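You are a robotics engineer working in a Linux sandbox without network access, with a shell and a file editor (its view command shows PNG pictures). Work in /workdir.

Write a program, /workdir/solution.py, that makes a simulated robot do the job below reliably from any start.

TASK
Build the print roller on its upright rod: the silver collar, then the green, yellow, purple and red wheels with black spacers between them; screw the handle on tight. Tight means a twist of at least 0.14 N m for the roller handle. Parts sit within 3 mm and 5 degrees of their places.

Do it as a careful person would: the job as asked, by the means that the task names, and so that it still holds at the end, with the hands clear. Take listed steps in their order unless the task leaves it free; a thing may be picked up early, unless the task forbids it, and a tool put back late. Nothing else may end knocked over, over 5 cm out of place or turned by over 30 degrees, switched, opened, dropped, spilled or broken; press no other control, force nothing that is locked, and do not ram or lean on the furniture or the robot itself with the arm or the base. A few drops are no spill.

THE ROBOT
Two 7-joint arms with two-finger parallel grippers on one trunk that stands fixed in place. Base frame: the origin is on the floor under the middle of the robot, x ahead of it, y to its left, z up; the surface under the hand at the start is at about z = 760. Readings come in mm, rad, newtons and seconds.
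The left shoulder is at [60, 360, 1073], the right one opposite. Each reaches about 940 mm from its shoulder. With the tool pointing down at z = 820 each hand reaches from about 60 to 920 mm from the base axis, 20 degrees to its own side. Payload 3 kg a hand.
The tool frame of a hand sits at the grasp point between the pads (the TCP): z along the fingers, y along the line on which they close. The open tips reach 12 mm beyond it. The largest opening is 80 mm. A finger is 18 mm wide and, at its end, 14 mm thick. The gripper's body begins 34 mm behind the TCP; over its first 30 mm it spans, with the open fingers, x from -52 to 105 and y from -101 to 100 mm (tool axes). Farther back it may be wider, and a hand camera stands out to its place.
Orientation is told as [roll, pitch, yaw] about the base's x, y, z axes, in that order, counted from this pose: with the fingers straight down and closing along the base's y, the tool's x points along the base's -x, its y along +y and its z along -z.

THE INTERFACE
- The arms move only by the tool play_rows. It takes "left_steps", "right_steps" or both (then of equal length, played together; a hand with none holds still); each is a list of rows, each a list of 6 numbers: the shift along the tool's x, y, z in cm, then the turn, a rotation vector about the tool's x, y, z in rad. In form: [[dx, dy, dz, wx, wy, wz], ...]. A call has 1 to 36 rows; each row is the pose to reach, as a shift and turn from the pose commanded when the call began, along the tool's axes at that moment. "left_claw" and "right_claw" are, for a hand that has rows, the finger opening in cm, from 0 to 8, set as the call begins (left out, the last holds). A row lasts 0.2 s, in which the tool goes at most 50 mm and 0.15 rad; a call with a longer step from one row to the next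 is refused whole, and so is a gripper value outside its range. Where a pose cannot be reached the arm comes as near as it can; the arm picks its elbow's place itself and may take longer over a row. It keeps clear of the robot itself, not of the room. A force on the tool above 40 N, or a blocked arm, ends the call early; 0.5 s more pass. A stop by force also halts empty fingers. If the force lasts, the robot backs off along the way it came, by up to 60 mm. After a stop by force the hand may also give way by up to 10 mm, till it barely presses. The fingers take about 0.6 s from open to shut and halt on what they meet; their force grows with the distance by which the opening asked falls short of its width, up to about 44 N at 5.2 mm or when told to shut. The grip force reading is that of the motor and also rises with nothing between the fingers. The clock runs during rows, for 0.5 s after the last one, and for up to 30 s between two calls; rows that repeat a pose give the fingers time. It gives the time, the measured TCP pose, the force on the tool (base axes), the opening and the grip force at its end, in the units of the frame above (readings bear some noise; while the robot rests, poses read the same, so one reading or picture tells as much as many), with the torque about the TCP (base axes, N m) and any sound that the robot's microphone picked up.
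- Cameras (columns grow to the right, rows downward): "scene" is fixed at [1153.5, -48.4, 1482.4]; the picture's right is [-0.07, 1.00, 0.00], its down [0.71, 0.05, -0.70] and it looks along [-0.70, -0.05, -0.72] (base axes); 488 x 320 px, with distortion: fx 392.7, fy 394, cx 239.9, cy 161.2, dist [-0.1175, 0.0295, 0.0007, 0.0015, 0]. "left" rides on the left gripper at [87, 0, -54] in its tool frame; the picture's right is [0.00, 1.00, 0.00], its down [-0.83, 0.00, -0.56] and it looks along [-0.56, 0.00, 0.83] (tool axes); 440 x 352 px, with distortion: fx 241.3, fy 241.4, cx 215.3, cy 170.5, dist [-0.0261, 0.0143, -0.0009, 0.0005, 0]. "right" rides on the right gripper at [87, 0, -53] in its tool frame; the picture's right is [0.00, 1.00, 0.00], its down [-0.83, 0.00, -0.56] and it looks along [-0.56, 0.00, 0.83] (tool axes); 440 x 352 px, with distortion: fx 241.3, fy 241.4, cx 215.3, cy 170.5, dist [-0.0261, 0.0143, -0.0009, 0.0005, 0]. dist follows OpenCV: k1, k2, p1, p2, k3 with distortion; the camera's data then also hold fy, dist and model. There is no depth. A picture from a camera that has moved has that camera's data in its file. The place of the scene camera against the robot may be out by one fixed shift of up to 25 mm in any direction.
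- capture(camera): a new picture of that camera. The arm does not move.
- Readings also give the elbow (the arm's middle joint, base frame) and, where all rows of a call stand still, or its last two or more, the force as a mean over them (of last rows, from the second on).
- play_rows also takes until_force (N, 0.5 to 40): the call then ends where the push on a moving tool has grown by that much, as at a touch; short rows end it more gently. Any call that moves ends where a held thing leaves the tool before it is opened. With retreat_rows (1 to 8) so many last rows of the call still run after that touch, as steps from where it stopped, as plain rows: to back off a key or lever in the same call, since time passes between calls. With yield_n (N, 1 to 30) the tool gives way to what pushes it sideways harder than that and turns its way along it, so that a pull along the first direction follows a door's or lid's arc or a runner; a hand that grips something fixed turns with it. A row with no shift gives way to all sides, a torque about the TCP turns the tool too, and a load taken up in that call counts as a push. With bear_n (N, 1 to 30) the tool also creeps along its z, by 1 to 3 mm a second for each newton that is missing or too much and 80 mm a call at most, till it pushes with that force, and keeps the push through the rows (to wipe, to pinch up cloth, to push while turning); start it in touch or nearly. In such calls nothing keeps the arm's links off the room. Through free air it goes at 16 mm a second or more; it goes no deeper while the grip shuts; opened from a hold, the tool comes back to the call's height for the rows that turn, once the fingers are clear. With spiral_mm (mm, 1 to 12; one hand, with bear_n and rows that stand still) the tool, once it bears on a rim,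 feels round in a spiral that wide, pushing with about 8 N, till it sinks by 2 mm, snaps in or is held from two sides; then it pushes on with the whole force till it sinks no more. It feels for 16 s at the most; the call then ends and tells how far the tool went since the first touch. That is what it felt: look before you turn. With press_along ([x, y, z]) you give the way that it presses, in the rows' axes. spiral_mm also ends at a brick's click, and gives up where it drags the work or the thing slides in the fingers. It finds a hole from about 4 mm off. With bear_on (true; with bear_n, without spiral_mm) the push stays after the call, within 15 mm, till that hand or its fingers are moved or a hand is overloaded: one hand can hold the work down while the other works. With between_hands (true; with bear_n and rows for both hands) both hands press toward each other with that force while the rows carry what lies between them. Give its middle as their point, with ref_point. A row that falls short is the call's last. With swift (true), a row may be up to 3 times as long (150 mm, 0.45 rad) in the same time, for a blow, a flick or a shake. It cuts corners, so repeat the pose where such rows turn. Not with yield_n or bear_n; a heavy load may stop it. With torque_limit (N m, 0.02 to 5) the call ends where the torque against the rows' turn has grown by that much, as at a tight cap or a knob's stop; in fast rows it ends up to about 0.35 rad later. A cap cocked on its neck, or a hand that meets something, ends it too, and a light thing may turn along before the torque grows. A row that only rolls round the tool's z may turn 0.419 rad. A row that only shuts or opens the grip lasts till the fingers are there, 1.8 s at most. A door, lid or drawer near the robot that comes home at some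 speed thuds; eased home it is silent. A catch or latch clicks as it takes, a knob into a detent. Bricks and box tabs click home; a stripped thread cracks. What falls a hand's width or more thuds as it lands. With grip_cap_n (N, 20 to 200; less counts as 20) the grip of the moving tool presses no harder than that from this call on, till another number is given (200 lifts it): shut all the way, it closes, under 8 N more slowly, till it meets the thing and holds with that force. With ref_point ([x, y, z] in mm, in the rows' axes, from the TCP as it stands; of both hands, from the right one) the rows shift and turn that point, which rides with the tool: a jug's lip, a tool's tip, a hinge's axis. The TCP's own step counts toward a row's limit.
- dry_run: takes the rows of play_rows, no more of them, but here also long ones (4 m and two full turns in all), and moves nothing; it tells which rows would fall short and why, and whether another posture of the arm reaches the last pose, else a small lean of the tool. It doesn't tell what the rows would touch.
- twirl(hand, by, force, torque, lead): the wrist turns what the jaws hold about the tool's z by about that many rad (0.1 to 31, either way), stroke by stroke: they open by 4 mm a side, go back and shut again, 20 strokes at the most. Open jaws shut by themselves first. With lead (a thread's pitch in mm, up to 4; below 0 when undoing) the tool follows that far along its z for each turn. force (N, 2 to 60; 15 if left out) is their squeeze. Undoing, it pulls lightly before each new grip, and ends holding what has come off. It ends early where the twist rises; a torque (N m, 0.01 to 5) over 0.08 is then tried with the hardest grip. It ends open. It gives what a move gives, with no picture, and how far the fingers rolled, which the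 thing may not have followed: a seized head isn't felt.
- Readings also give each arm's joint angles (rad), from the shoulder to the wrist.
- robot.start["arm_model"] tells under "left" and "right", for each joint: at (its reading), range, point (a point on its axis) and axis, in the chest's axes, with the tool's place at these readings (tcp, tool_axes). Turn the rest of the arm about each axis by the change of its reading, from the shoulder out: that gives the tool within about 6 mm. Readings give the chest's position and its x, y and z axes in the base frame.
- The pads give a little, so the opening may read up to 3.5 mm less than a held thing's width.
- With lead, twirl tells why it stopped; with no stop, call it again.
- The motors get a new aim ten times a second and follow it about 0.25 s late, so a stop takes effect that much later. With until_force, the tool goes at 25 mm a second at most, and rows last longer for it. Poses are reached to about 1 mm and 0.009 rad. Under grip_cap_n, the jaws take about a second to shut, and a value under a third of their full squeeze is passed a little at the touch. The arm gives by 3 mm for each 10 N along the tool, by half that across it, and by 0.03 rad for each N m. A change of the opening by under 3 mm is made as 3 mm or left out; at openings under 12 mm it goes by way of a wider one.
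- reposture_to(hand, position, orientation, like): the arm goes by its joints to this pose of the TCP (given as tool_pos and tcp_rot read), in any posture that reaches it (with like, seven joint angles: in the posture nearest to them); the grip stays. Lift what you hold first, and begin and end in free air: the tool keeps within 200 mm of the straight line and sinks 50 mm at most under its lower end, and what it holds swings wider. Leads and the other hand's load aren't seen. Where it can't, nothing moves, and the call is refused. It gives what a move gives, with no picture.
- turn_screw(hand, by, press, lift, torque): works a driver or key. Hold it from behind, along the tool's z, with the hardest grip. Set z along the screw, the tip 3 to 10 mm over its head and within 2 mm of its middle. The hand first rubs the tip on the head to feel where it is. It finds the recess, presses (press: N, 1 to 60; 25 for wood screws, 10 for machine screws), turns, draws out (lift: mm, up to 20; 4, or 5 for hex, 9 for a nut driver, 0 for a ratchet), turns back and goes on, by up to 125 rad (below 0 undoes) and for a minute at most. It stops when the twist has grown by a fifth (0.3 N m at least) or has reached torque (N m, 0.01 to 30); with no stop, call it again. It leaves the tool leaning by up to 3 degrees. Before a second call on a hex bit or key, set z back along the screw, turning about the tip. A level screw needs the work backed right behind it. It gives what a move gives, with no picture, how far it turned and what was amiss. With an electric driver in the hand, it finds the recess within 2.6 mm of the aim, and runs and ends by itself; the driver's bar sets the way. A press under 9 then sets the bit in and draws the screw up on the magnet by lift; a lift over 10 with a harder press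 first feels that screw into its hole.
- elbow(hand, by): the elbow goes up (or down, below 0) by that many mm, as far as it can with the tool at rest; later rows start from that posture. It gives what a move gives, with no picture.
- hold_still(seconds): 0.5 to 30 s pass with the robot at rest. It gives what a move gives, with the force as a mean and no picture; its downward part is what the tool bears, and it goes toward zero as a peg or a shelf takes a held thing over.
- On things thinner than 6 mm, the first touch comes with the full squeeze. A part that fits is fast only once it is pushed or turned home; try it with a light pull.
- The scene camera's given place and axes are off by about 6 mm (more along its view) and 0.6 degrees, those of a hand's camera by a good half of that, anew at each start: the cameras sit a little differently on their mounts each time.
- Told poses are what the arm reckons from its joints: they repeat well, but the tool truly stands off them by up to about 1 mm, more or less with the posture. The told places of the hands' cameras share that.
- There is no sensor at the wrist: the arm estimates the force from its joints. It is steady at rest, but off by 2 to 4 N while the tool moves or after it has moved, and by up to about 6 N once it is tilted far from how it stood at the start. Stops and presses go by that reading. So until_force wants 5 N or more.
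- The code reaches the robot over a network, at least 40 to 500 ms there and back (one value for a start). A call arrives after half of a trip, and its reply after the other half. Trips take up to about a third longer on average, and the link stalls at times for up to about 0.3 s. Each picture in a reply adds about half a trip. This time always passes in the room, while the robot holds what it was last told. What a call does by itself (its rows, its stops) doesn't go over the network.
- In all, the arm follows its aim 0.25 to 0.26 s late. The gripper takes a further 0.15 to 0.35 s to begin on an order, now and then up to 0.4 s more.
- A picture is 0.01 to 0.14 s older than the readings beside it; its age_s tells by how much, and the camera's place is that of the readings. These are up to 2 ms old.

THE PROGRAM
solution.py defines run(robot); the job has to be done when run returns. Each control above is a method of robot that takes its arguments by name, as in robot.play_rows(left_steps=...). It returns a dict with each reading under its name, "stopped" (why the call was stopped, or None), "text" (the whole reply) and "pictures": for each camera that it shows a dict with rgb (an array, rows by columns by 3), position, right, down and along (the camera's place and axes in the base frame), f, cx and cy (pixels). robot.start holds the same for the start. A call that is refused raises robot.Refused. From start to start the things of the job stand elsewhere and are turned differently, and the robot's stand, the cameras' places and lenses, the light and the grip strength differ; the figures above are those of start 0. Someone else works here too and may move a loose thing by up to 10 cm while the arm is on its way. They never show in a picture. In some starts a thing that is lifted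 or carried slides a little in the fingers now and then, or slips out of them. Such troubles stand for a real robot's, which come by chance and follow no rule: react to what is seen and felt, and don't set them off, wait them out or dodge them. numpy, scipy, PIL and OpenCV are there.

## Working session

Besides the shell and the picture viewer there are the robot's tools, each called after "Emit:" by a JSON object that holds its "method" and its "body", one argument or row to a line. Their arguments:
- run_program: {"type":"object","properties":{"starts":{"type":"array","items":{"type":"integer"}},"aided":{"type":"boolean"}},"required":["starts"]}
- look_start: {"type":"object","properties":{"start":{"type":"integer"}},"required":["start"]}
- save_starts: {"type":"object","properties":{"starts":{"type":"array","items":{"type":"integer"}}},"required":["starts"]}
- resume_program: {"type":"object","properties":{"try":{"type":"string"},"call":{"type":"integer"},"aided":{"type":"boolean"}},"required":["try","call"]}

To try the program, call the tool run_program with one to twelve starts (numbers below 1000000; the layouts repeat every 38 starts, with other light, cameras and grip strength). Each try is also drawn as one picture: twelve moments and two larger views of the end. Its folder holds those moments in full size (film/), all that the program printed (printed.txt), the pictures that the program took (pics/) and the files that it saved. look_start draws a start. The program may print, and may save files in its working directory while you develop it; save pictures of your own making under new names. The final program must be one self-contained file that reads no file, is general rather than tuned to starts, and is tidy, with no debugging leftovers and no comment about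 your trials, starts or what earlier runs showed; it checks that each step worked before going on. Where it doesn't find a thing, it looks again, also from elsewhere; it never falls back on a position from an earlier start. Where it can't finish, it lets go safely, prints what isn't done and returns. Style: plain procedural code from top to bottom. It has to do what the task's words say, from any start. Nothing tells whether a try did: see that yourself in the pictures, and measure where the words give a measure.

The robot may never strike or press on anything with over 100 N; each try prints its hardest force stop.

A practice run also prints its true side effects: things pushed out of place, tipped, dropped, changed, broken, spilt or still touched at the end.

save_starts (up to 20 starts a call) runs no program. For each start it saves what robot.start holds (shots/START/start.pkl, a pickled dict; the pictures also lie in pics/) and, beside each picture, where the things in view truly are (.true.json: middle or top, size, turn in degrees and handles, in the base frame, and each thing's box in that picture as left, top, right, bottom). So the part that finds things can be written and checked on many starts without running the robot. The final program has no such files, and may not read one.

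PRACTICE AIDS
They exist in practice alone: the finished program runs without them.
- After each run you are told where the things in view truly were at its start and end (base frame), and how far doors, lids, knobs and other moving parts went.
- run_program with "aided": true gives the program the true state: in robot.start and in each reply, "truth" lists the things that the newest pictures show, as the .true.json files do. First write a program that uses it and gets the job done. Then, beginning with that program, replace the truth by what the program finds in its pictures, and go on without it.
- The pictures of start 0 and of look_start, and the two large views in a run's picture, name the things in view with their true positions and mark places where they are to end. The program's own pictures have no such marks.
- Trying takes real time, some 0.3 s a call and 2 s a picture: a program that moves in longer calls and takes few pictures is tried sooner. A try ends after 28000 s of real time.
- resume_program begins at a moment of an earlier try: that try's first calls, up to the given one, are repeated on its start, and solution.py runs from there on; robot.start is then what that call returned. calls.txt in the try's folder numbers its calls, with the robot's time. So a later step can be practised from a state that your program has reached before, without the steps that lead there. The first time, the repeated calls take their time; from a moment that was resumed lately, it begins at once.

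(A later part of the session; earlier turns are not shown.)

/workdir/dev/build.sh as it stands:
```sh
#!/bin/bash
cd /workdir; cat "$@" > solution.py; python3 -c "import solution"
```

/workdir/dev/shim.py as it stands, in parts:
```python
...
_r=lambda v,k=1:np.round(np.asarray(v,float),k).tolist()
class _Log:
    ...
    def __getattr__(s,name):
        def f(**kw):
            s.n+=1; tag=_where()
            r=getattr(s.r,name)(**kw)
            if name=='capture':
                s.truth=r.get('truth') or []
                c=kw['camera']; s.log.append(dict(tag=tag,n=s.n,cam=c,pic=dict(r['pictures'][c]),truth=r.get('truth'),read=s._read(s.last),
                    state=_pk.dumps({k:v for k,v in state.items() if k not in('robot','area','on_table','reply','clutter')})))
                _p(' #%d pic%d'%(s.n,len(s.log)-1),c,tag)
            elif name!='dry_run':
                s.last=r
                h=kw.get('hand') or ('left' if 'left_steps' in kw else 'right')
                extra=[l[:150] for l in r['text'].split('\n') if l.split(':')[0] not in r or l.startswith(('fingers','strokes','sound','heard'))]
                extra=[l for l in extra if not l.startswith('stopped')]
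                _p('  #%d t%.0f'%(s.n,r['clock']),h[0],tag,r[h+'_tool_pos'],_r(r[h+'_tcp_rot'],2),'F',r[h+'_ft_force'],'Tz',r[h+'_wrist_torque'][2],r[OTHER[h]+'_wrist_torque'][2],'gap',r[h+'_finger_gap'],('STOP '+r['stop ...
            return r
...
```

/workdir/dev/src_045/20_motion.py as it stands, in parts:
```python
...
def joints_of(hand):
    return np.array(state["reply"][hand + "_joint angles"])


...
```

Emit:
{"method": "run_program", "body": {
  "starts": [199,237,204,242,209,212,232,258,263,267,273,282]
}}

```text
start 199: the program ran to its end; ended at 865 s after 352 calls; force stops 0; side effects: none; picture: runs/045_start199/film.png
truly, at the start (base frame, mm): collar middle [573.0, -148.0, 774.0], turned -169.0 degrees; print wheel middle [645.0, -150.0, 779.0], turned -90.0 degrees; spacer ring middle [535.0, 149.0, 774.0], turned 22.0 degrees; print wheel middle [640.0, 250.0, 779.0], turned -90.0 degrees; spacer ring middle [645.0, -228.0, 774.0], turned 31.0 degrees; print wheel middle [645.0, -60.0, 779.0], turned -90.0 degrees; spacer ring middle [699.0, 48.0, 771.0], turned 150.0 degrees; print wheel middle [616.0, 139.0, 779.0], turned 34.0 degrees; roller handle middle [518.0, -200.0, 784.0], turned 77.0 degrees; roller rod middle [645.0, 50.0, 870.0], turned -90.0 degrees; roller work board middle [575.0, 50.0, 782.0], turned -90.0 degrees; bottle cap middle [770.0, 250.0, 766.0], turned -90.0 degrees; wide flat paintbrush middle [763.0, -70.0, 794.0], turned 65.0 degrees; violet paint jar middle [805.0, 33.0, 779.0], turned -98.0 degrees; mixing cup middle [782.0, -36.0, 775.0], turned -90.0 degrees; sponge middle [780.0, -510.0, 776.0]
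truly, at the end (base frame, mm): print wheel middle [645.0, 50.0, 859.0], turned -4.0 degrees; print wheel middle [645.0, 50.0, 889.0], turned -175.0 degrees; print wheel middle [645.0, 50.0, 919.0], turned -164.0 degrees; print wheel middle [645.0, 50.0, 949.0], turned -28.0 degrees; roller handle middle [645.0, 50.0, 995.0], turned 110.0 degrees; sponge middle [780.0, -510.0, 776.0]; blank drawing sheet middle [795.0, 435.0, 760.0], its own corners [[714.0, 534.0, 760.0], [729.0, 325.0, 760.0], [876.0, 335.0, 760.0], [862.0, 545.0, 760.0]], 100% lying open
Done: the roller is built and its handle is tightened to about 0.32 N m.

start 237: the program ran to its end; ended at 889 s after 368 calls; force stops 0; side effects: none; picture: runs/045_start237/film.png
truly, at the start (base frame, mm): collar middle [573.0, -148.0, 774.0], turned -169.0 degrees; print wheel middle [645.0, -150.0, 779.0], turned -90.0 degrees; spacer ring middle [535.0, 149.0, 774.0], turned 22.0 degrees; print wheel middle [640.0, 250.0, 779.0], turned -90.0 degrees; spacer ring middle [645.0, -228.0, 774.0], turned 31.0 degrees; print wheel middle [645.0, -60.0, 779.0], turned -90.0 degrees; spacer ring middle [699.0, 48.0, 771.0], turned 150.0 degrees; print wheel middle [616.0, 139.0, 779.0], turned 34.0 degrees; roller handle middle [518.0, -200.0, 784.0], turned 77.0 degrees; roller rod middle [645.0, 50.0, 870.0], turned -90.0 degrees; roller work board middle [575.0, 50.0, 782.0], turned -90.0 degrees; spare mixing cup middle [810.0, -255.0, 775.0], turned -50.0 degrees; round paintbrush middle [822.0, -350.0, 771.0], turned 0.0 degrees; fine liner brush middle [820.0, -390.0, 770.0], turned 0.0 degrees; bottle cap middle [770.0, 250.0, 766.0], turned -90.0 degrees; sponge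 middle [780.0, -510.0, 776.0]
truly, at the end (base frame, mm): print wheel middle [644.0, 50.0, 859.0], turned 44.0 degrees; print wheel middle [644.0, 50.0, 889.0], turned -128.0 degrees; print wheel middle [644.0, 50.0, 919.0], turned -117.0 degrees; print wheel middle [644.0, 50.0, 949.0], turned 20.0 degrees; roller handle middle [644.0, 50.0, 995.0], turned -65.0 degrees; sponge middle [780.0, -510.0, 776.0]
Done: the roller is built and its handle is tightened to about 0.31 N m.

start 204: the program ran to its end; ended at 709 s after 316 calls; force stops 0; side effects: none; picture: runs/045_start204/film.png
truly, at the start (base frame, mm): collar middle [585.0, -145.0, 774.0], turned -90.0 degrees; print wheel middle [695.0, -150.0, 779.0], turned -90.0 degrees; spacer ring middle [561.0, -41.0, 774.0], turned -103.0 degrees; print wheel middle [690.0, 250.0, 779.0], turned -90.0 degrees; spacer ring middle [527.0, 93.0, 774.0], turned 176.0 degrees; print wheel middle [713.0, -51.0, 779.0], turned -89.0 degrees; spacer ring middle [747.0, 104.0, 772.0], turned 88.0 degrees; print wheel middle [685.0, 160.0, 779.0], turned -90.0 degrees; roller handle middle [576.0, 13.0, 784.0], turned -145.0 degrees; roller rod middle [695.0, 50.0, 870.0], turned -90.0 degrees; bottle cap middle [820.0, 250.0, 766.0], turned -90.0 degrees; spare mixing cup middle [860.0, -255.0, 775.0], turned -50.0 degrees; roller work board middle [625.0, 50.0, 782.0], turned -90.0 degrees; wide flat paintbrush middle [813.0, -70.0, 794.0], turned 65.0 degrees; round paintbrush middle [872.0, -350.0, 771.0], turned 0.0 degrees; fine liner brush middle [870.0, -390.0, 770.0], turned 0.0 degrees
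truly, at the end (base frame, mm): print wheel middle [694.0, 49.0, 859.0], turned -116.0 degrees; print wheel middle [694.0, 49.0, 889.0], turned -178.0 degrees; print wheel middle [694.0, 50.0, 919.0], turned -137.0 degrees; print wheel middle [694.0, 50.0, 949.0], turned -137.0 degrees; roller handle middle [695.0, 50.0, 995.0], turned -155.0 degrees
Done: the roller is built and its handle is tightened to about 0.30 N m.

start 242: the program ran to its end; ended at 798 s after 312 calls; force stops 0; side effects: none; picture: runs/045_start242/film.png
truly, at the start (base frame, mm): collar middle [585.0, -145.0, 774.0], turned -90.0 degrees; print wheel middle [695.0, -150.0, 779.0], turned -90.0 degrees; spacer ring middle [561.0, -41.0, 774.0], turned -103.0 degrees; print wheel middle [690.0, 250.0, 779.0], turned -90.0 degrees; spacer ring middle [527.0, 93.0, 774.0], turned 176.0 degrees; print wheel middle [713.0, -51.0, 779.0], turned -89.0 degrees; spacer ring middle [747.0, 104.0, 772.0], turned 88.0 degrees; print wheel middle [685.0, 160.0, 779.0], turned -90.0 degrees; roller handle middle [576.0, 13.0, 784.0], turned -145.0 degrees; roller rod middle [695.0, 50.0, 870.0], turned -90.0 degrees; roller work board middle [625.0, 50.0, 782.0], turned -90.0 degrees; spare mixing cup middle [860.0, -255.0, 775.0], turned -50.0 degrees; round paintbrush middle [872.0, -350.0, 771.0], turned 0.0 degrees; fine liner brush middle [870.0, -390.0, 770.0], turned 0.0 degrees
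truly, at the end (base frame, mm): print wheel middle [696.0, 50.0, 859.0], turned -91.0 degrees; print wheel middle [695.0, 50.0, 889.0], turned 153.0 degrees; print wheel middle [696.0, 50.0, 919.0], turned -113.0 degrees; print wheel middle [695.0, 50.0, 949.0], turned -90.0 degrees; roller handle middle [695.0, 50.0, 995.0], turned -128.0 degrees
Done: the roller is built and its handle is tightened to about 0.26 N m.

start 209: the program ran to its end; ended at 771 s after 318 calls; force stops 0; side effects: none; picture: runs/045_start209/film.png
truly, at the start (base frame, mm): collar middle [607.0, -243.0, 774.0], turned 24.0 degrees; print wheel middle [693.0, -228.0, 779.0], turned -45.0 degrees; spacer ring middle [511.0, 117.0, 774.0], turned -111.0 degrees; print wheel middle [709.0, 239.0, 777.0], turned -104.0 degrees; spacer ring middle [524.0, -18.0, 774.0], turned 165.0 degrees; print wheel middle [702.0, -141.0, 779.0], turned -160.0 degrees; spacer ring middle [752.0, 43.0, 770.0], turned -69.0 degrees; print wheel middle [685.0, 60.0, 779.0], turned -90.0 degrees; roller handle middle [510.0, -228.0, 782.0], turned 67.0 degrees; roller rod middle [695.0, -50.0, 870.0], turned -90.0 degrees; bottle cap middle [820.0, 150.0, 766.0], turned -90.0 degrees; roller work board middle [625.0, -50.0, 782.0], turned -90.0 degrees; paint jar lid middle [890.0, 165.0, 765.0], turned -70.0 degrees; blank drawing sheet middle [845.0, 335.0, 760.0], its own corners [[764.0, 435.0, 760.0], [779.0, 225.0, 760.0], [926.0, 235.0, 760.0], [911.0, 445.0, 760.0]], 100% lying open
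truly, at the end (base frame, mm): print wheel middle [695.0, -49.0, 859.0], turned -63.0 degrees; print wheel middle [695.0, -49.0, 889.0], turned 128.0 degrees; print wheel middle [695.0, -50.0, 919.0], turned 171.0 degrees; print wheel middle [695.0, -49.0, 949.0], turned -112.0 degrees; roller handle middle [695.0, -50.0, 995.0], turned 122.0 degrees
Done: the roller is built and its handle is tightened to about 0.39 N m.

start 212: the program ran to its end; ended at 669 s after 295 calls; force stops 0; side effects: none; picture: runs/045_start212/film.png
truly, at the start (base frame, mm): collar middle [535.0, -195.0, 774.0], turned -90.0 degrees; print wheel middle [645.0, -200.0, 779.0], turned -90.0 degrees; spacer ring middle [535.0, 45.0, 774.0], turned -74.0 degrees; print wheel middle [640.0, 200.0, 779.0], turned -90.0 degrees; spacer ring middle [467.0, 82.0, 774.0], turned -127.0 degrees; print wheel middle [645.0, -110.0, 779.0], turned -90.0 degrees; spacer ring middle [696.0, -51.0, 773.0], turned -63.0 degrees; print wheel middle [635.0, 110.0, 779.0], turned -90.0 degrees; roller handle middle [499.0, -52.0, 784.0], turned -41.0 degrees; roller rod middle [645.0, 0.0, 870.0], turned -90.0 degrees; roller work board middle [575.0, 0.0, 782.0], turned -90.0 degrees; wide flat paintbrush middle [763.0, -120.0, 794.0], turned 65.0 degrees; bottle cap middle [770.0, 200.0, 766.0], turned -90.0 degrees; spare mixing cup middle [810.0, -305.0, 775.0], turned -50.0 degrees; mixing cup middle [782.0, -86.0, 775.0], turned -90.0 degrees; violet paint jar middle [805.0, -17.0, 779.0], turned -98.0 degrees
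truly, at the end (base frame, mm): print wheel middle [645.0, 0.0, 859.0], turned -94.0 degrees; print wheel middle [645.0, 0.0, 889.0], turned -123.0 degrees; print wheel middle [645.0, 0.0, 919.0], turned -134.0 degrees; print wheel middle [645.0, 0.0, 949.0], turned -122.0 degrees; roller handle middle [645.0, 0.0, 995.0], turned -142.0 degrees; sponge middle [780.0, -560.0, 776.0]
Done: the roller is built and its handle is tightened to about 0.30 N m.

start 232: the program ran to its end; ended at 624 s after 289 calls; force stops 0; side effects: none; picture: runs/045_start232/film.png
truly, at the start (base frame, mm): collar middle [535.0, -195.0, 774.0], turned -90.0 degrees; print wheel middle [645.0, -200.0, 779.0], turned -90.0 degrees; spacer ring middle [556.0, -85.0, 774.0], turned -110.0 degrees; print wheel middle [629.0, 273.0, 779.0], turned -26.0 degrees; spacer ring middle [499.0, -261.0, 774.0], turned -167.0 degrees; print wheel middle [645.0, -110.0, 779.0], turned -90.0 degrees; spacer ring middle [518.0, 127.0, 774.0], turned -115.0 degrees; print wheel middle [641.0, 115.0, 779.0], turned -166.0 degrees; roller handle middle [551.0, -25.0, 784.0], turned 116.0 degrees; roller rod middle [645.0, 0.0, 870.0], turned -90.0 degrees; bottle cap middle [770.0, 200.0, 766.0], turned -90.0 degrees; spare mixing cup middle [810.0, -305.0, 775.0], turned -50.0 degrees; paint jar lid middle [840.0, 215.0, 765.0], turned -70.0 degrees; round paintbrush middle [822.0, -400.0, 771.0], turned 0.0 degrees; fine liner brush middle [820.0, -440.0, 770.0], turned 0.0 degrees; sponge middle [780.0, -560.0, 776.0]
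truly, at the end (base frame, mm): print wheel middle [644.0, 0.0, 859.0], turned -100.0 degrees; print wheel middle [644.0, 0.0, 889.0], turned -53.0 degrees; print wheel middle [644.0, 0.0, 919.0], turned -98.0 degrees; print wheel middle [644.0, 0.0, 949.0], turned -164.0 degrees; roller handle middle [644.0, 0.0, 995.0], turned -103.0 degrees; sponge middle [780.0, -560.0, 776.0]
Done: the roller is built and its handle is tightened to about 0.42 N m.

start 258: the program ran to its end; ended at 659 s after 300 calls; force stops 0; side effects: none; picture: runs/045_start258/film.png
truly, at the start (base frame, mm): collar middle [574.0, -185.0, 774.0], turned 143.0 degrees; print wheel middle [645.0, -200.0, 779.0], turned -90.0 degrees; spacer ring middle [489.0, -47.0, 774.0], turned -67.0 degrees; print wheel middle [640.0, 200.0, 779.0], turned -90.0 degrees; spacer ring middle [452.0, 190.0, 772.0], turned 157.0 degrees; print wheel middle [645.0, -110.0, 779.0], turned -90.0 degrees; spacer ring middle [525.0, 195.0, 774.0], turned 1.0 degrees; print wheel middle [663.0, 81.0, 779.0], turned -112.0 degrees; roller handle middle [570.0, -43.0, 784.0], turned -174.0 degrees; roller rod middle [645.0, 0.0, 870.0], turned -90.0 degrees; roller work board middle [575.0, 0.0, 782.0], turned -90.0 degrees; bottle cap middle [770.0, 200.0, 766.0], turned -90.0 degrees; wide flat paintbrush middle [763.0, -120.0, 794.0], turned 65.0 degrees
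truly, at the end (base frame, mm): print wheel middle [646.0, -1.0, 859.0], turned -42.0 degrees; print wheel middle [646.0, -1.0, 889.0], turned -127.0 degrees; print wheel middle [646.0, -1.0, 919.0], turned 113.0 degrees; print wheel middle [646.0, -1.0, 949.0], turned 4.0 degrees; roller handle middle [646.0, -1.0, 995.0], turned -119.0 degrees; sponge middle [780.0, -560.0, 776.0]
truly, parts that move: pen drawer slides from 0 (shut) to 320 (open) mm: 0 at the start, 0 to 0 on the way, 0 at the end
Done: the roller is built and its handle is tightened to about 0.34 N m.

start 263: the program ran to its end; ended at 716 s after 291 calls; force stops 0; side effects: none; picture: runs/045_start263/film.png
truly, at the start (base frame, mm): collar middle [529.0, -81.0, 774.0], turned -69.0 degrees; print wheel middle [595.0, -100.0, 779.0], turned -90.0 degrees; spacer ring middle [436.0, 287.0, 774.0], turned 36.0 degrees; print wheel middle [580.0, 286.0, 779.0], turned -4.0 degrees; spacer ring middle [472.0, -15.0, 774.0], turned 5.0 degrees; print wheel middle [595.0, -10.0, 779.0], turned -90.0 degrees; spacer ring middle [539.0, 370.0, 774.0], turned 120.0 degrees; print wheel middle [596.0, 176.0, 779.0], turned -2.0 degrees; roller handle middle [478.0, 46.0, 784.0], turned -92.0 degrees; roller rod middle [595.0, 100.0, 870.0], turned -90.0 degrees; wide flat paintbrush middle [713.0, -20.0, 794.0], turned 65.0 degrees; roller work board middle [525.0, 100.0, 782.0], turned -90.0 degrees; mixing cup middle [732.0, 14.0, 775.0], turned -90.0 degrees; blank drawing sheet middle [745.0, 485.0, 760.0], its own corners [[664.0, 584.0, 760.0], [679.0, 375.0, 760.0], [826.0, 385.0, 760.0], [812.0, 595.0, 760.0]], 100% lying open; bottle cap middle [720.0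, 300.0, 766.0], turned -90.0 degrees; spare mixing cup middle [760.0, -205.0, 775.0], turned -50.0 degrees
truly, at the end (base frame, mm): print wheel middle [595.0, 100.0, 919.0], turned -140.0 degrees; print wheel middle [595.0, 100.0, 949.0], turned 19.0 degrees; roller handle middle [595.0, 100.0, 995.0], turned -137.0 degrees; sponge middle [730.0, -460.0, 776.0]; blank drawing sheet middle [745.0, 485.0, 760.0], its own corners [[664.0, 584.0, 760.0], [679.0, 375.0, 760.0], [826.0, 385.0, 760.0], [812.0, 595.0, 760.0]], 100% lying open; bottle cap middle [720.0, 300.0, 766.0], turned -90.0 degrees; fine liner brush middle [770.0, -340.0, 770.0], turned 0.0 degrees
Done: the roller is built and its handle is tightened to about 0.32 N m.

start 267: the program ran to its end; ended at 626 s after 280 calls; force stops 0; side effects: none; picture: runs/045_start267/film.png
truly, at the start (base frame, mm): collar middle [515.0, -292.0, 774.0], turned -84.0 degrees; print wheel middle [645.0, -300.0, 779.0], turned -90.0 degrees; spacer ring middle [522.0, -187.0, 774.0], turned 96.0 degrees; print wheel middle [640.0, 100.0, 779.0], turned -90.0 degrees; spacer ring middle [514.0, 76.0, 774.0], turned 124.0 degrees; print wheel middle [633.0, -207.0, 779.0], turned -115.0 degrees; spacer ring middle [584.0, 174.0, 774.0], turned 95.0 degrees; print wheel middle [635.0, 10.0, 779.0], turned -90.0 degrees; roller handle middle [485.0, -137.0, 784.0], turned -99.0 degrees; roller rod middle [645.0, -100.0, 870.0], turned -90.0 degrees; roller work board middle [575.0, -100.0, 782.0], turned -90.0 degrees; bottle cap middle [770.0, 100.0, 766.0], turned -90.0 degrees; wide flat paintbrush middle [763.0, -220.0, 794.0], turned 65.0 degrees; blank drawing sheet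 middle [795.0, 285.0, 760.0], its own corners [[714.0, 384.0, 760.0], [729.0, 175.0, 760.0], [876.0, 185.0, 760.0], [862.0, 395.0, 760.0]], 100% lying open; paint jar lid middle [840.0, 115.0, 765.0], turned -70.0 degrees
truly, at the end (base frame, mm): collar middle [646.0, -100.0, 844.0], turned -123.0 degrees; print wheel middle [646.0, -100.0, 859.0], turned -73.0 degrees; print wheel middle [646.0, -100.0, 889.0], turned -126.0 degrees; print wheel middle [646.0, -100.0, 919.0], turned -162.0 degrees; print wheel middle [646.0, -100.0, 949.0], turned -132.0 degrees; roller handle middle [646.0, -100.0, 995.0], turned -165.0 degrees
Done: the roller is built and its handle is tightened to about 0.31 N m.

start 273: the program ran to its end; ended at 360 s after 206 calls; force stops 0; side effects: roller handle is still touched; picture: runs/045_start273/film.png
truly, at the start (base frame, mm): collar middle [535.0, -145.0, 774.0], turned -90.0 degrees; print wheel middle [645.0, -150.0, 779.0], turned -90.0 degrees; spacer ring middle [544.0, 140.0, 774.0], turned 67.0 degrees; print wheel middle [629.0, 283.0, 779.0], turned -122.0 degrees; spacer ring middle [599.0, -222.0, 774.0], turned -176.0 degrees; print wheel middle [645.0, -60.0, 779.0], turned -90.0 degrees; spacer ring middle [496.0, 17.0, 774.0], turned 110.0 degrees; print wheel middle [620.0, 165.0, 779.0], turned -45.0 degrees; roller handle middle [678.0, -219.0, 783.0], turned -17.0 degrees; roller rod middle [645.0, 50.0, 870.0], turned -90.0 degrees; roller work board middle [575.0, 50.0, 782.0], turned -90.0 degrees; bottle cap middle [770.0, 250.0, 766.0], turned -90.0 degrees; spare mixing cup middle [810.0, -255.0, 775.0], turned -50.0 degrees; paint jar lid middle [840.0, 265.0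, 765.0], turned -70.0 degrees; round paintbrush middle [822.0, -350.0, 771.0], turned 0.0 degrees; violet paint jar middle [805.0, 33.0, 779.0], turned -98.0 degrees
truly, at the end (base frame, mm): collar middle [645.0, 50.0, 844.0], turned -78.0 degrees; print wheel middle [645.0, 50.0, 859.0], turned -22.0 degrees; spacer ring middle [645.0, 50.0, 904.0], turned 62.0 degrees; print wheel middle [645.0, 50.0, 889.0], turned -140.0 degrees; spacer ring middle [645.0, 50.0, 874.0], turned -154.0 degrees; print wheel middle [645.0, 50.0, 919.0], turned -92.0 degrees; spacer ring middle [645.0, 50.0, 934.0], turned 121.0 degrees; print wheel middle [645.0, 50.0, 949.0], turned -44.0 degrees; roller handle middle [568.0, -182.0, 940.0], turned 141.0 degrees; roller rod middle [645.0, 50.0, 870.0], turned -90.0 degrees; wide flat paintbrush middle [763.0, -70.0, 794.0], turned 65.0 degrees; roller work board middle [575.0, 50.0, 782.0], turned -90.0 degrees; spare mixing cup middle [810.0, -255.0, 775.0], turned -50.0 degrees; mixing cup middle [782.0, -36.0, 775.0], turned -90.0 degrees; round paintbrush middle [822.0, -350.0, 771.0], turned 0.0 degrees; fine liner brush middle [820.0, -390.0, 770.0], turned 0.0 degrees
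Stopped: the right arm cannot be taken aside. Not done: put on the handle, screw the handle tight.
The hands could not be taken clear: the right arm cannot be taken aside.

start 282: the program ran to its end; ended at 670 s after 287 calls; force stops 0; side effects: none; picture: runs/045_start282/film.png
truly, at the start (base frame, mm): collar middle [534.0, -125.0, 774.0], turned 82.0 degrees; print wheel middle [645.0, -150.0, 779.0], turned -90.0 degrees; spacer ring middle [482.0, 71.0, 774.0], turned 28.0 degrees; print wheel middle [623.0, 321.0, 779.0], turned -41.0 degrees; spacer ring middle [461.0, -87.0, 774.0], turned 160.0 degrees; print wheel middle [643.0, -50.0, 779.0], turned -54.0 degrees; spacer ring middle [569.0, 100.0, 774.0], turned -175.0 degrees; print wheel middle [645.0, 117.0, 779.0], turned -177.0 degrees; roller handle middle [515.0, -204.0, 782.0], turned 74.0 degrees; roller rod middle [645.0, 50.0, 870.0], turned -90.0 degrees; roller work board middle [575.0, 50.0, 782.0], turned -90.0 degrees; bottle cap middle [770.0, 250.0, 766.0], turned -90.0 degrees; spare mixing cup middle [810.0, -255.0, 775.0], turned -50.0 degrees; paint jar lid middle [840.0, 265.0, 765.0], turned -70.0 degrees; violet paint jar middle [805.0, 33.0, 779.0], turned -98.0 degrees; wide flat paintbrush middle [763.0, -70.0, 794.0], turned 65.0 degrees
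truly, at the end (base frame, mm): print wheel middle [646.0, 50.0, 859.0], turned -80.0 degrees; print wheel middle [646.0, 50.0, 889.0], turned -68.0 degrees; print wheel middle [646.0, 50.0, 919.0], turned -59.0 degrees; print wheel middle [645.0, 50.0, 949.0], turned 74.0 degrees; roller handle middle [646.0, 50.0, 995.0], turned 106.0 degrees; sponge middle [780.0, -510.0, 776.0]
Done: the roller is built and its handle is tightened to about 0.48 N m.
```

```bash
md5sum /workdir/solution.py
```

```text
ea68edecbdaeeadbccb93354a151ae72  /workdir/solution.py
```

View /workdir/runs/045_start273/film.png

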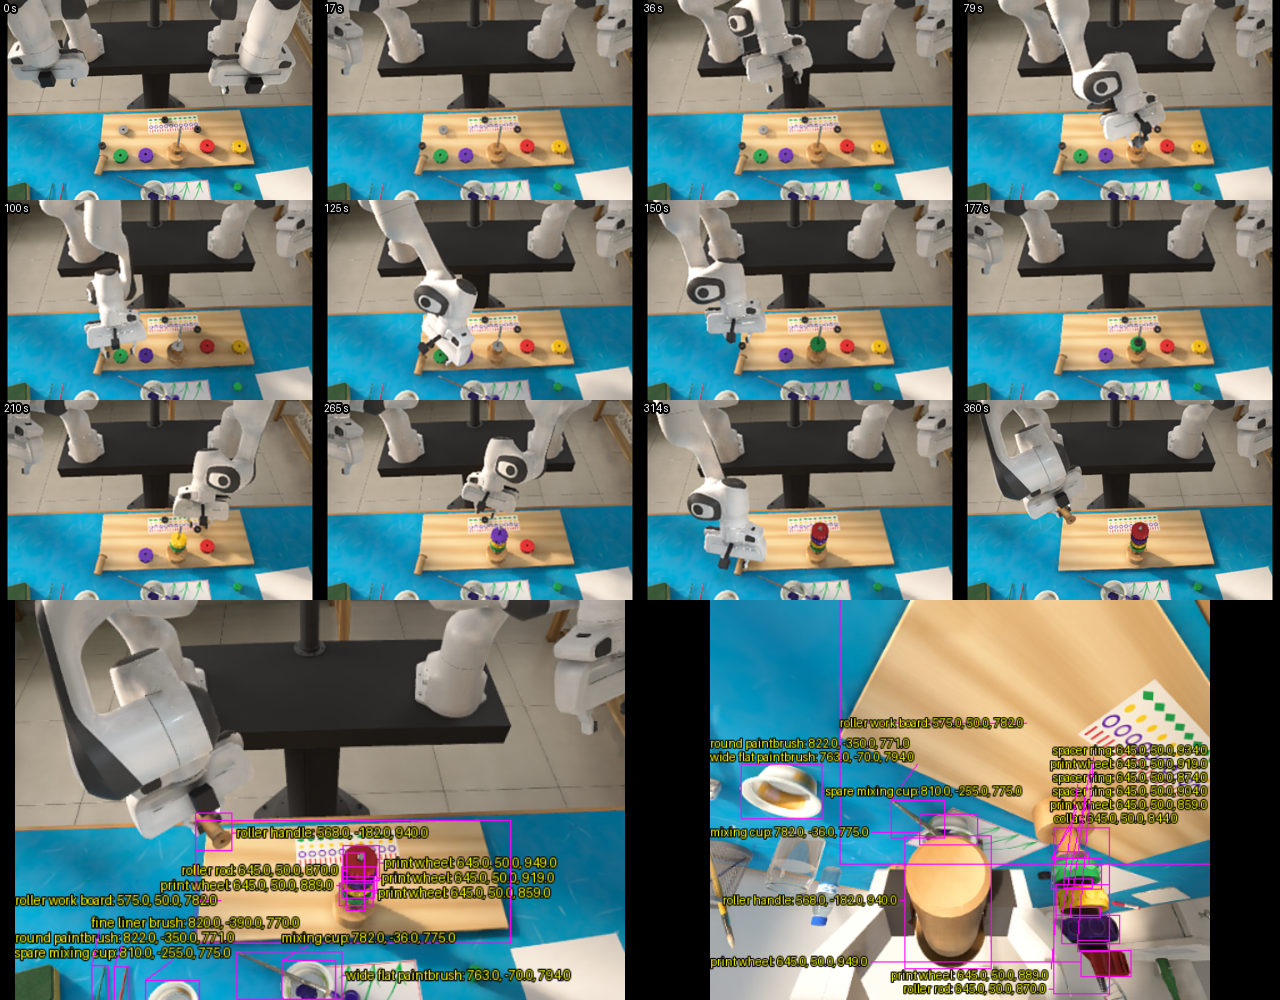

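```bash
cd /workdir/runs/045_start273; ls . pics | tail -30 | tr '\n' ' '; echo; tail -32 calls.txt | cut -c1-330
```

```text
159_right.json 159_right.png 161_right.json 161_right.png 169_right.json 169_right.png 173_left.json 173_left.png 178_left.json 178_left.png 180_left.json 180_left.png 188_left.json 188_left.png 190_left.json 190_left.png 195_left.json 195_left.png 198_left.json 198_left.png 206_left.json 206_left.png 210_right.json 210_right.png 216_right.json 216_right.png 224_right.json 224_right.png 230_right.json 230_right.png 
175 306.8 s capture
176 310.5 s play_rows
177 313.7 s play_rows
178 313.8 s capture
179 316.4 s play_rows
180 317.2 s play_rows
181 318.9 s play_rows
182 320.4 s play_rows
183 321.9 s play_rows
184 322.0 s capture
185 328.0 s play_rows
186 332.2 s play_rows
187 333.8 s play_rows
188 335.4 s play_rows
189 336.3 s play_rows
190 341.6 s play_rows
191 341.6 s capture
192 345.2 s play_rows
193 346.7 s play_rows
194 348.3 s play_rows
195 349.9 s play_rows
196 350.0 s capture
197 352.7 s play_rows
198 353.4 s play_rows
199 354.2 s play_rows
200 354.9 s play_rows
201 355.7 s play_rows
202 356.9 s play_rows
203 357.6 s play_rows
204 358.4 s play_rows
205 359.2 s play_rows
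206 359.9 s play_rows
```

```bash
cd /workdir; python3 - <<'EOF'
p='dev/shim.py'; s=open(p).read()
if 'joint angles' not in s:
    s=s.replace("'gap',r[h+'_finger_gap'],","'gap',r[h+'_finger_gap'],'J',_r(r[h+'_joint angles'],2),")
    open(p,'w').write(s)
EOF
dev/build.sh src/*.py dev/shim.py; ls -d runs/*_start{7,45,83,121}
```

```text
runs/017_start7
runs/020_start7
runs/021_start7
runs/026_start45
ls: cannot access 'runs/*_start83': No such file or directory
ls: cannot access 'runs/*_start121': No such file or directory
```

Emit:
{"method": "run_program", "body": {
  "starts": [273,121,159],
  "aided": true
}}

```text
start 273: the program ran to its end; ended at 632 s after 301 calls; force stops 0; side effects: none; picture: runs/046_start273/film.png
truly, at the start (base frame, mm): collar middle [535.0, -145.0, 774.0], turned -90.0 degrees; print wheel middle [645.0, -150.0, 779.0], turned -90.0 degrees; spacer ring middle [544.0, 140.0, 774.0], turned 67.0 degrees; print wheel middle [629.0, 283.0, 779.0], turned -122.0 degrees; spacer ring middle [599.0, -222.0, 774.0], turned -176.0 degrees; print wheel middle [645.0, -60.0, 779.0], turned -90.0 degrees; spacer ring middle [496.0, 17.0, 774.0], turned 110.0 degrees; print wheel middle [620.0, 165.0, 779.0], turned -45.0 degrees; roller handle middle [678.0, -219.0, 783.0], turned -17.0 degrees; roller rod middle [645.0, 50.0, 870.0], turned -90.0 degrees; roller work board middle [575.0, 50.0, 782.0], turned -90.0 degrees; bottle cap middle [770.0, 250.0, 766.0], turned -90.0 degrees; spare mixing cup middle [810.0, -255.0, 775.0], turned -50.0 degrees; paint jar lid middle [840.0, 265.0, 765.0], turned -70.0 degrees; round paintbrush middle [822.0, -350.0, 771.0], turned 0.0 degrees; violet paint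 jar middle [805.0, 33.0, 779.0], turned -98.0 degrees
truly, at the end (base frame, mm): print wheel middle [646.0, 50.0, 859.0], turned -78.0 degrees; print wheel middle [645.0, 50.0, 889.0], turned -168.0 degrees; print wheel middle [646.0, 50.0, 919.0], turned -91.0 degrees; print wheel middle [646.0, 50.0, 949.0], turned -43.0 degrees; roller handle middle [645.0, 50.0, 995.0], turned -84.0 degrees; sponge middle [780.0, -510.0, 776.0]
Done: the roller is built and its handle is tightened to about 0.51 N m.
real 1662 s, cpu 69 s, 54 pictures

start 121: the program ran to its end; ended at 626 s after 293 calls; force stops 0; side effects: none; picture: runs/046_start121/film.png
truly, at the start (base frame, mm): collar middle [535.0, -145.0, 774.0], turned -90.0 degrees; print wheel middle [645.0, -150.0, 779.0], turned -90.0 degrees; spacer ring middle [544.0, 140.0, 774.0], turned 67.0 degrees; print wheel middle [629.0, 283.0, 779.0], turned -122.0 degrees; spacer ring middle [599.0, -222.0, 774.0], turned -176.0 degrees; print wheel middle [645.0, -60.0, 779.0], turned -90.0 degrees; spacer ring middle [496.0, 17.0, 774.0], turned 110.0 degrees; print wheel middle [620.0, 165.0, 779.0], turned -45.0 degrees; roller handle middle [678.0, -219.0, 783.0], turned -17.0 degrees; roller rod middle [645.0, 50.0, 870.0], turned -90.0 degrees; bottle cap middle [770.0, 250.0, 766.0], turned -90.0 degrees; roller work board middle [575.0, 50.0, 782.0], turned -90.0 degrees; spare mixing cup middle [810.0, -255.0, 775.0], turned -50.0 degrees
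truly, at the end (base frame, mm): print wheel middle [645.0, 50.0, 859.0], turned -47.0 degrees; print wheel middle [645.0, 50.0, 889.0], turned -168.0 degrees; print wheel middle [645.0, 50.0, 919.0], turned -118.0 degrees; print wheel middle [645.0, 50.0, 949.0], turned -70.0 degrees; roller handle middle [645.0, 50.0, 995.0], turned -110.0 degrees; sponge middle [780.0, -510.0, 776.0]; blank drawing sheet middle [795.0, 435.0, 760.0], its own corners [[714.0, 535.0, 760.0], [729.0, 325.0, 760.0], [876.0, 335.0, 760.0], [861.0, 545.0, 760.0]], 100% lying open
Done: the roller is built and its handle is tightened to about 0.38 N m.
real 1704 s, cpu 61 s, 51 pictures

start 159: the program ran to its end; ended at 643 s after 295 calls; force stops 0; side effects: none; picture: runs/046_start159/film.png
truly, at the start (base frame, mm): collar middle [535.0, -145.0, 774.0], turned -90.0 degrees; print wheel middle [645.0, -150.0, 779.0], turned -90.0 degrees; spacer ring middle [544.0, 140.0, 774.0], turned 67.0 degrees; print wheel middle [629.0, 283.0, 779.0], turned -122.0 degrees; spacer ring middle [599.0, -222.0, 774.0], turned -176.0 degrees; print wheel middle [645.0, -60.0, 779.0], turned -90.0 degrees; spacer ring middle [496.0, 17.0, 774.0], turned 110.0 degrees; print wheel middle [620.0, 165.0, 779.0], turned -45.0 degrees; roller handle middle [678.0, -219.0, 783.0], turned -17.0 degrees; roller rod middle [645.0, 50.0, 870.0], turned -90.0 degrees; bottle cap middle [770.0, 250.0, 766.0], turned -90.0 degrees; roller work board middle [575.0, 50.0, 782.0], turned -90.0 degrees; paint jar lid middle [840.0, 265.0, 765.0], turned -70.0 degrees; violet paint jar middle [805.0, 33.0, 779.0], turned -98.0 degrees; paint jar lid middle [915.0, 235.0, 794.0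], turned -80.0 degrees; grass painting middle [811.0, 50.0, 760.0], its own corners [[737.0, 153.0, 760.0], [740.0, -58.0, 760.0], [888.0, -54.0, 760.0], [887.0, 155.0, 760.0]], 100% lying open
truly, at the end (base frame, mm): print wheel middle [645.0, 50.0, 859.0], turned -40.0 degrees; print wheel middle [645.0, 50.0, 889.0], turned -160.0 degrees; print wheel middle [645.0, 50.0, 919.0], turned -107.0 degrees; print wheel middle [645.0, 50.0, 949.0], turned -57.0 degrees; roller handle middle [645.0, 50.0, 995.0], turned -94.0 degrees; sponge middle [780.0, -510.0, 776.0]
Done: the roller is built and its handle is tightened to about 0.36 N m.
real 1826 s, cpu 67 s, 53 pictures
```

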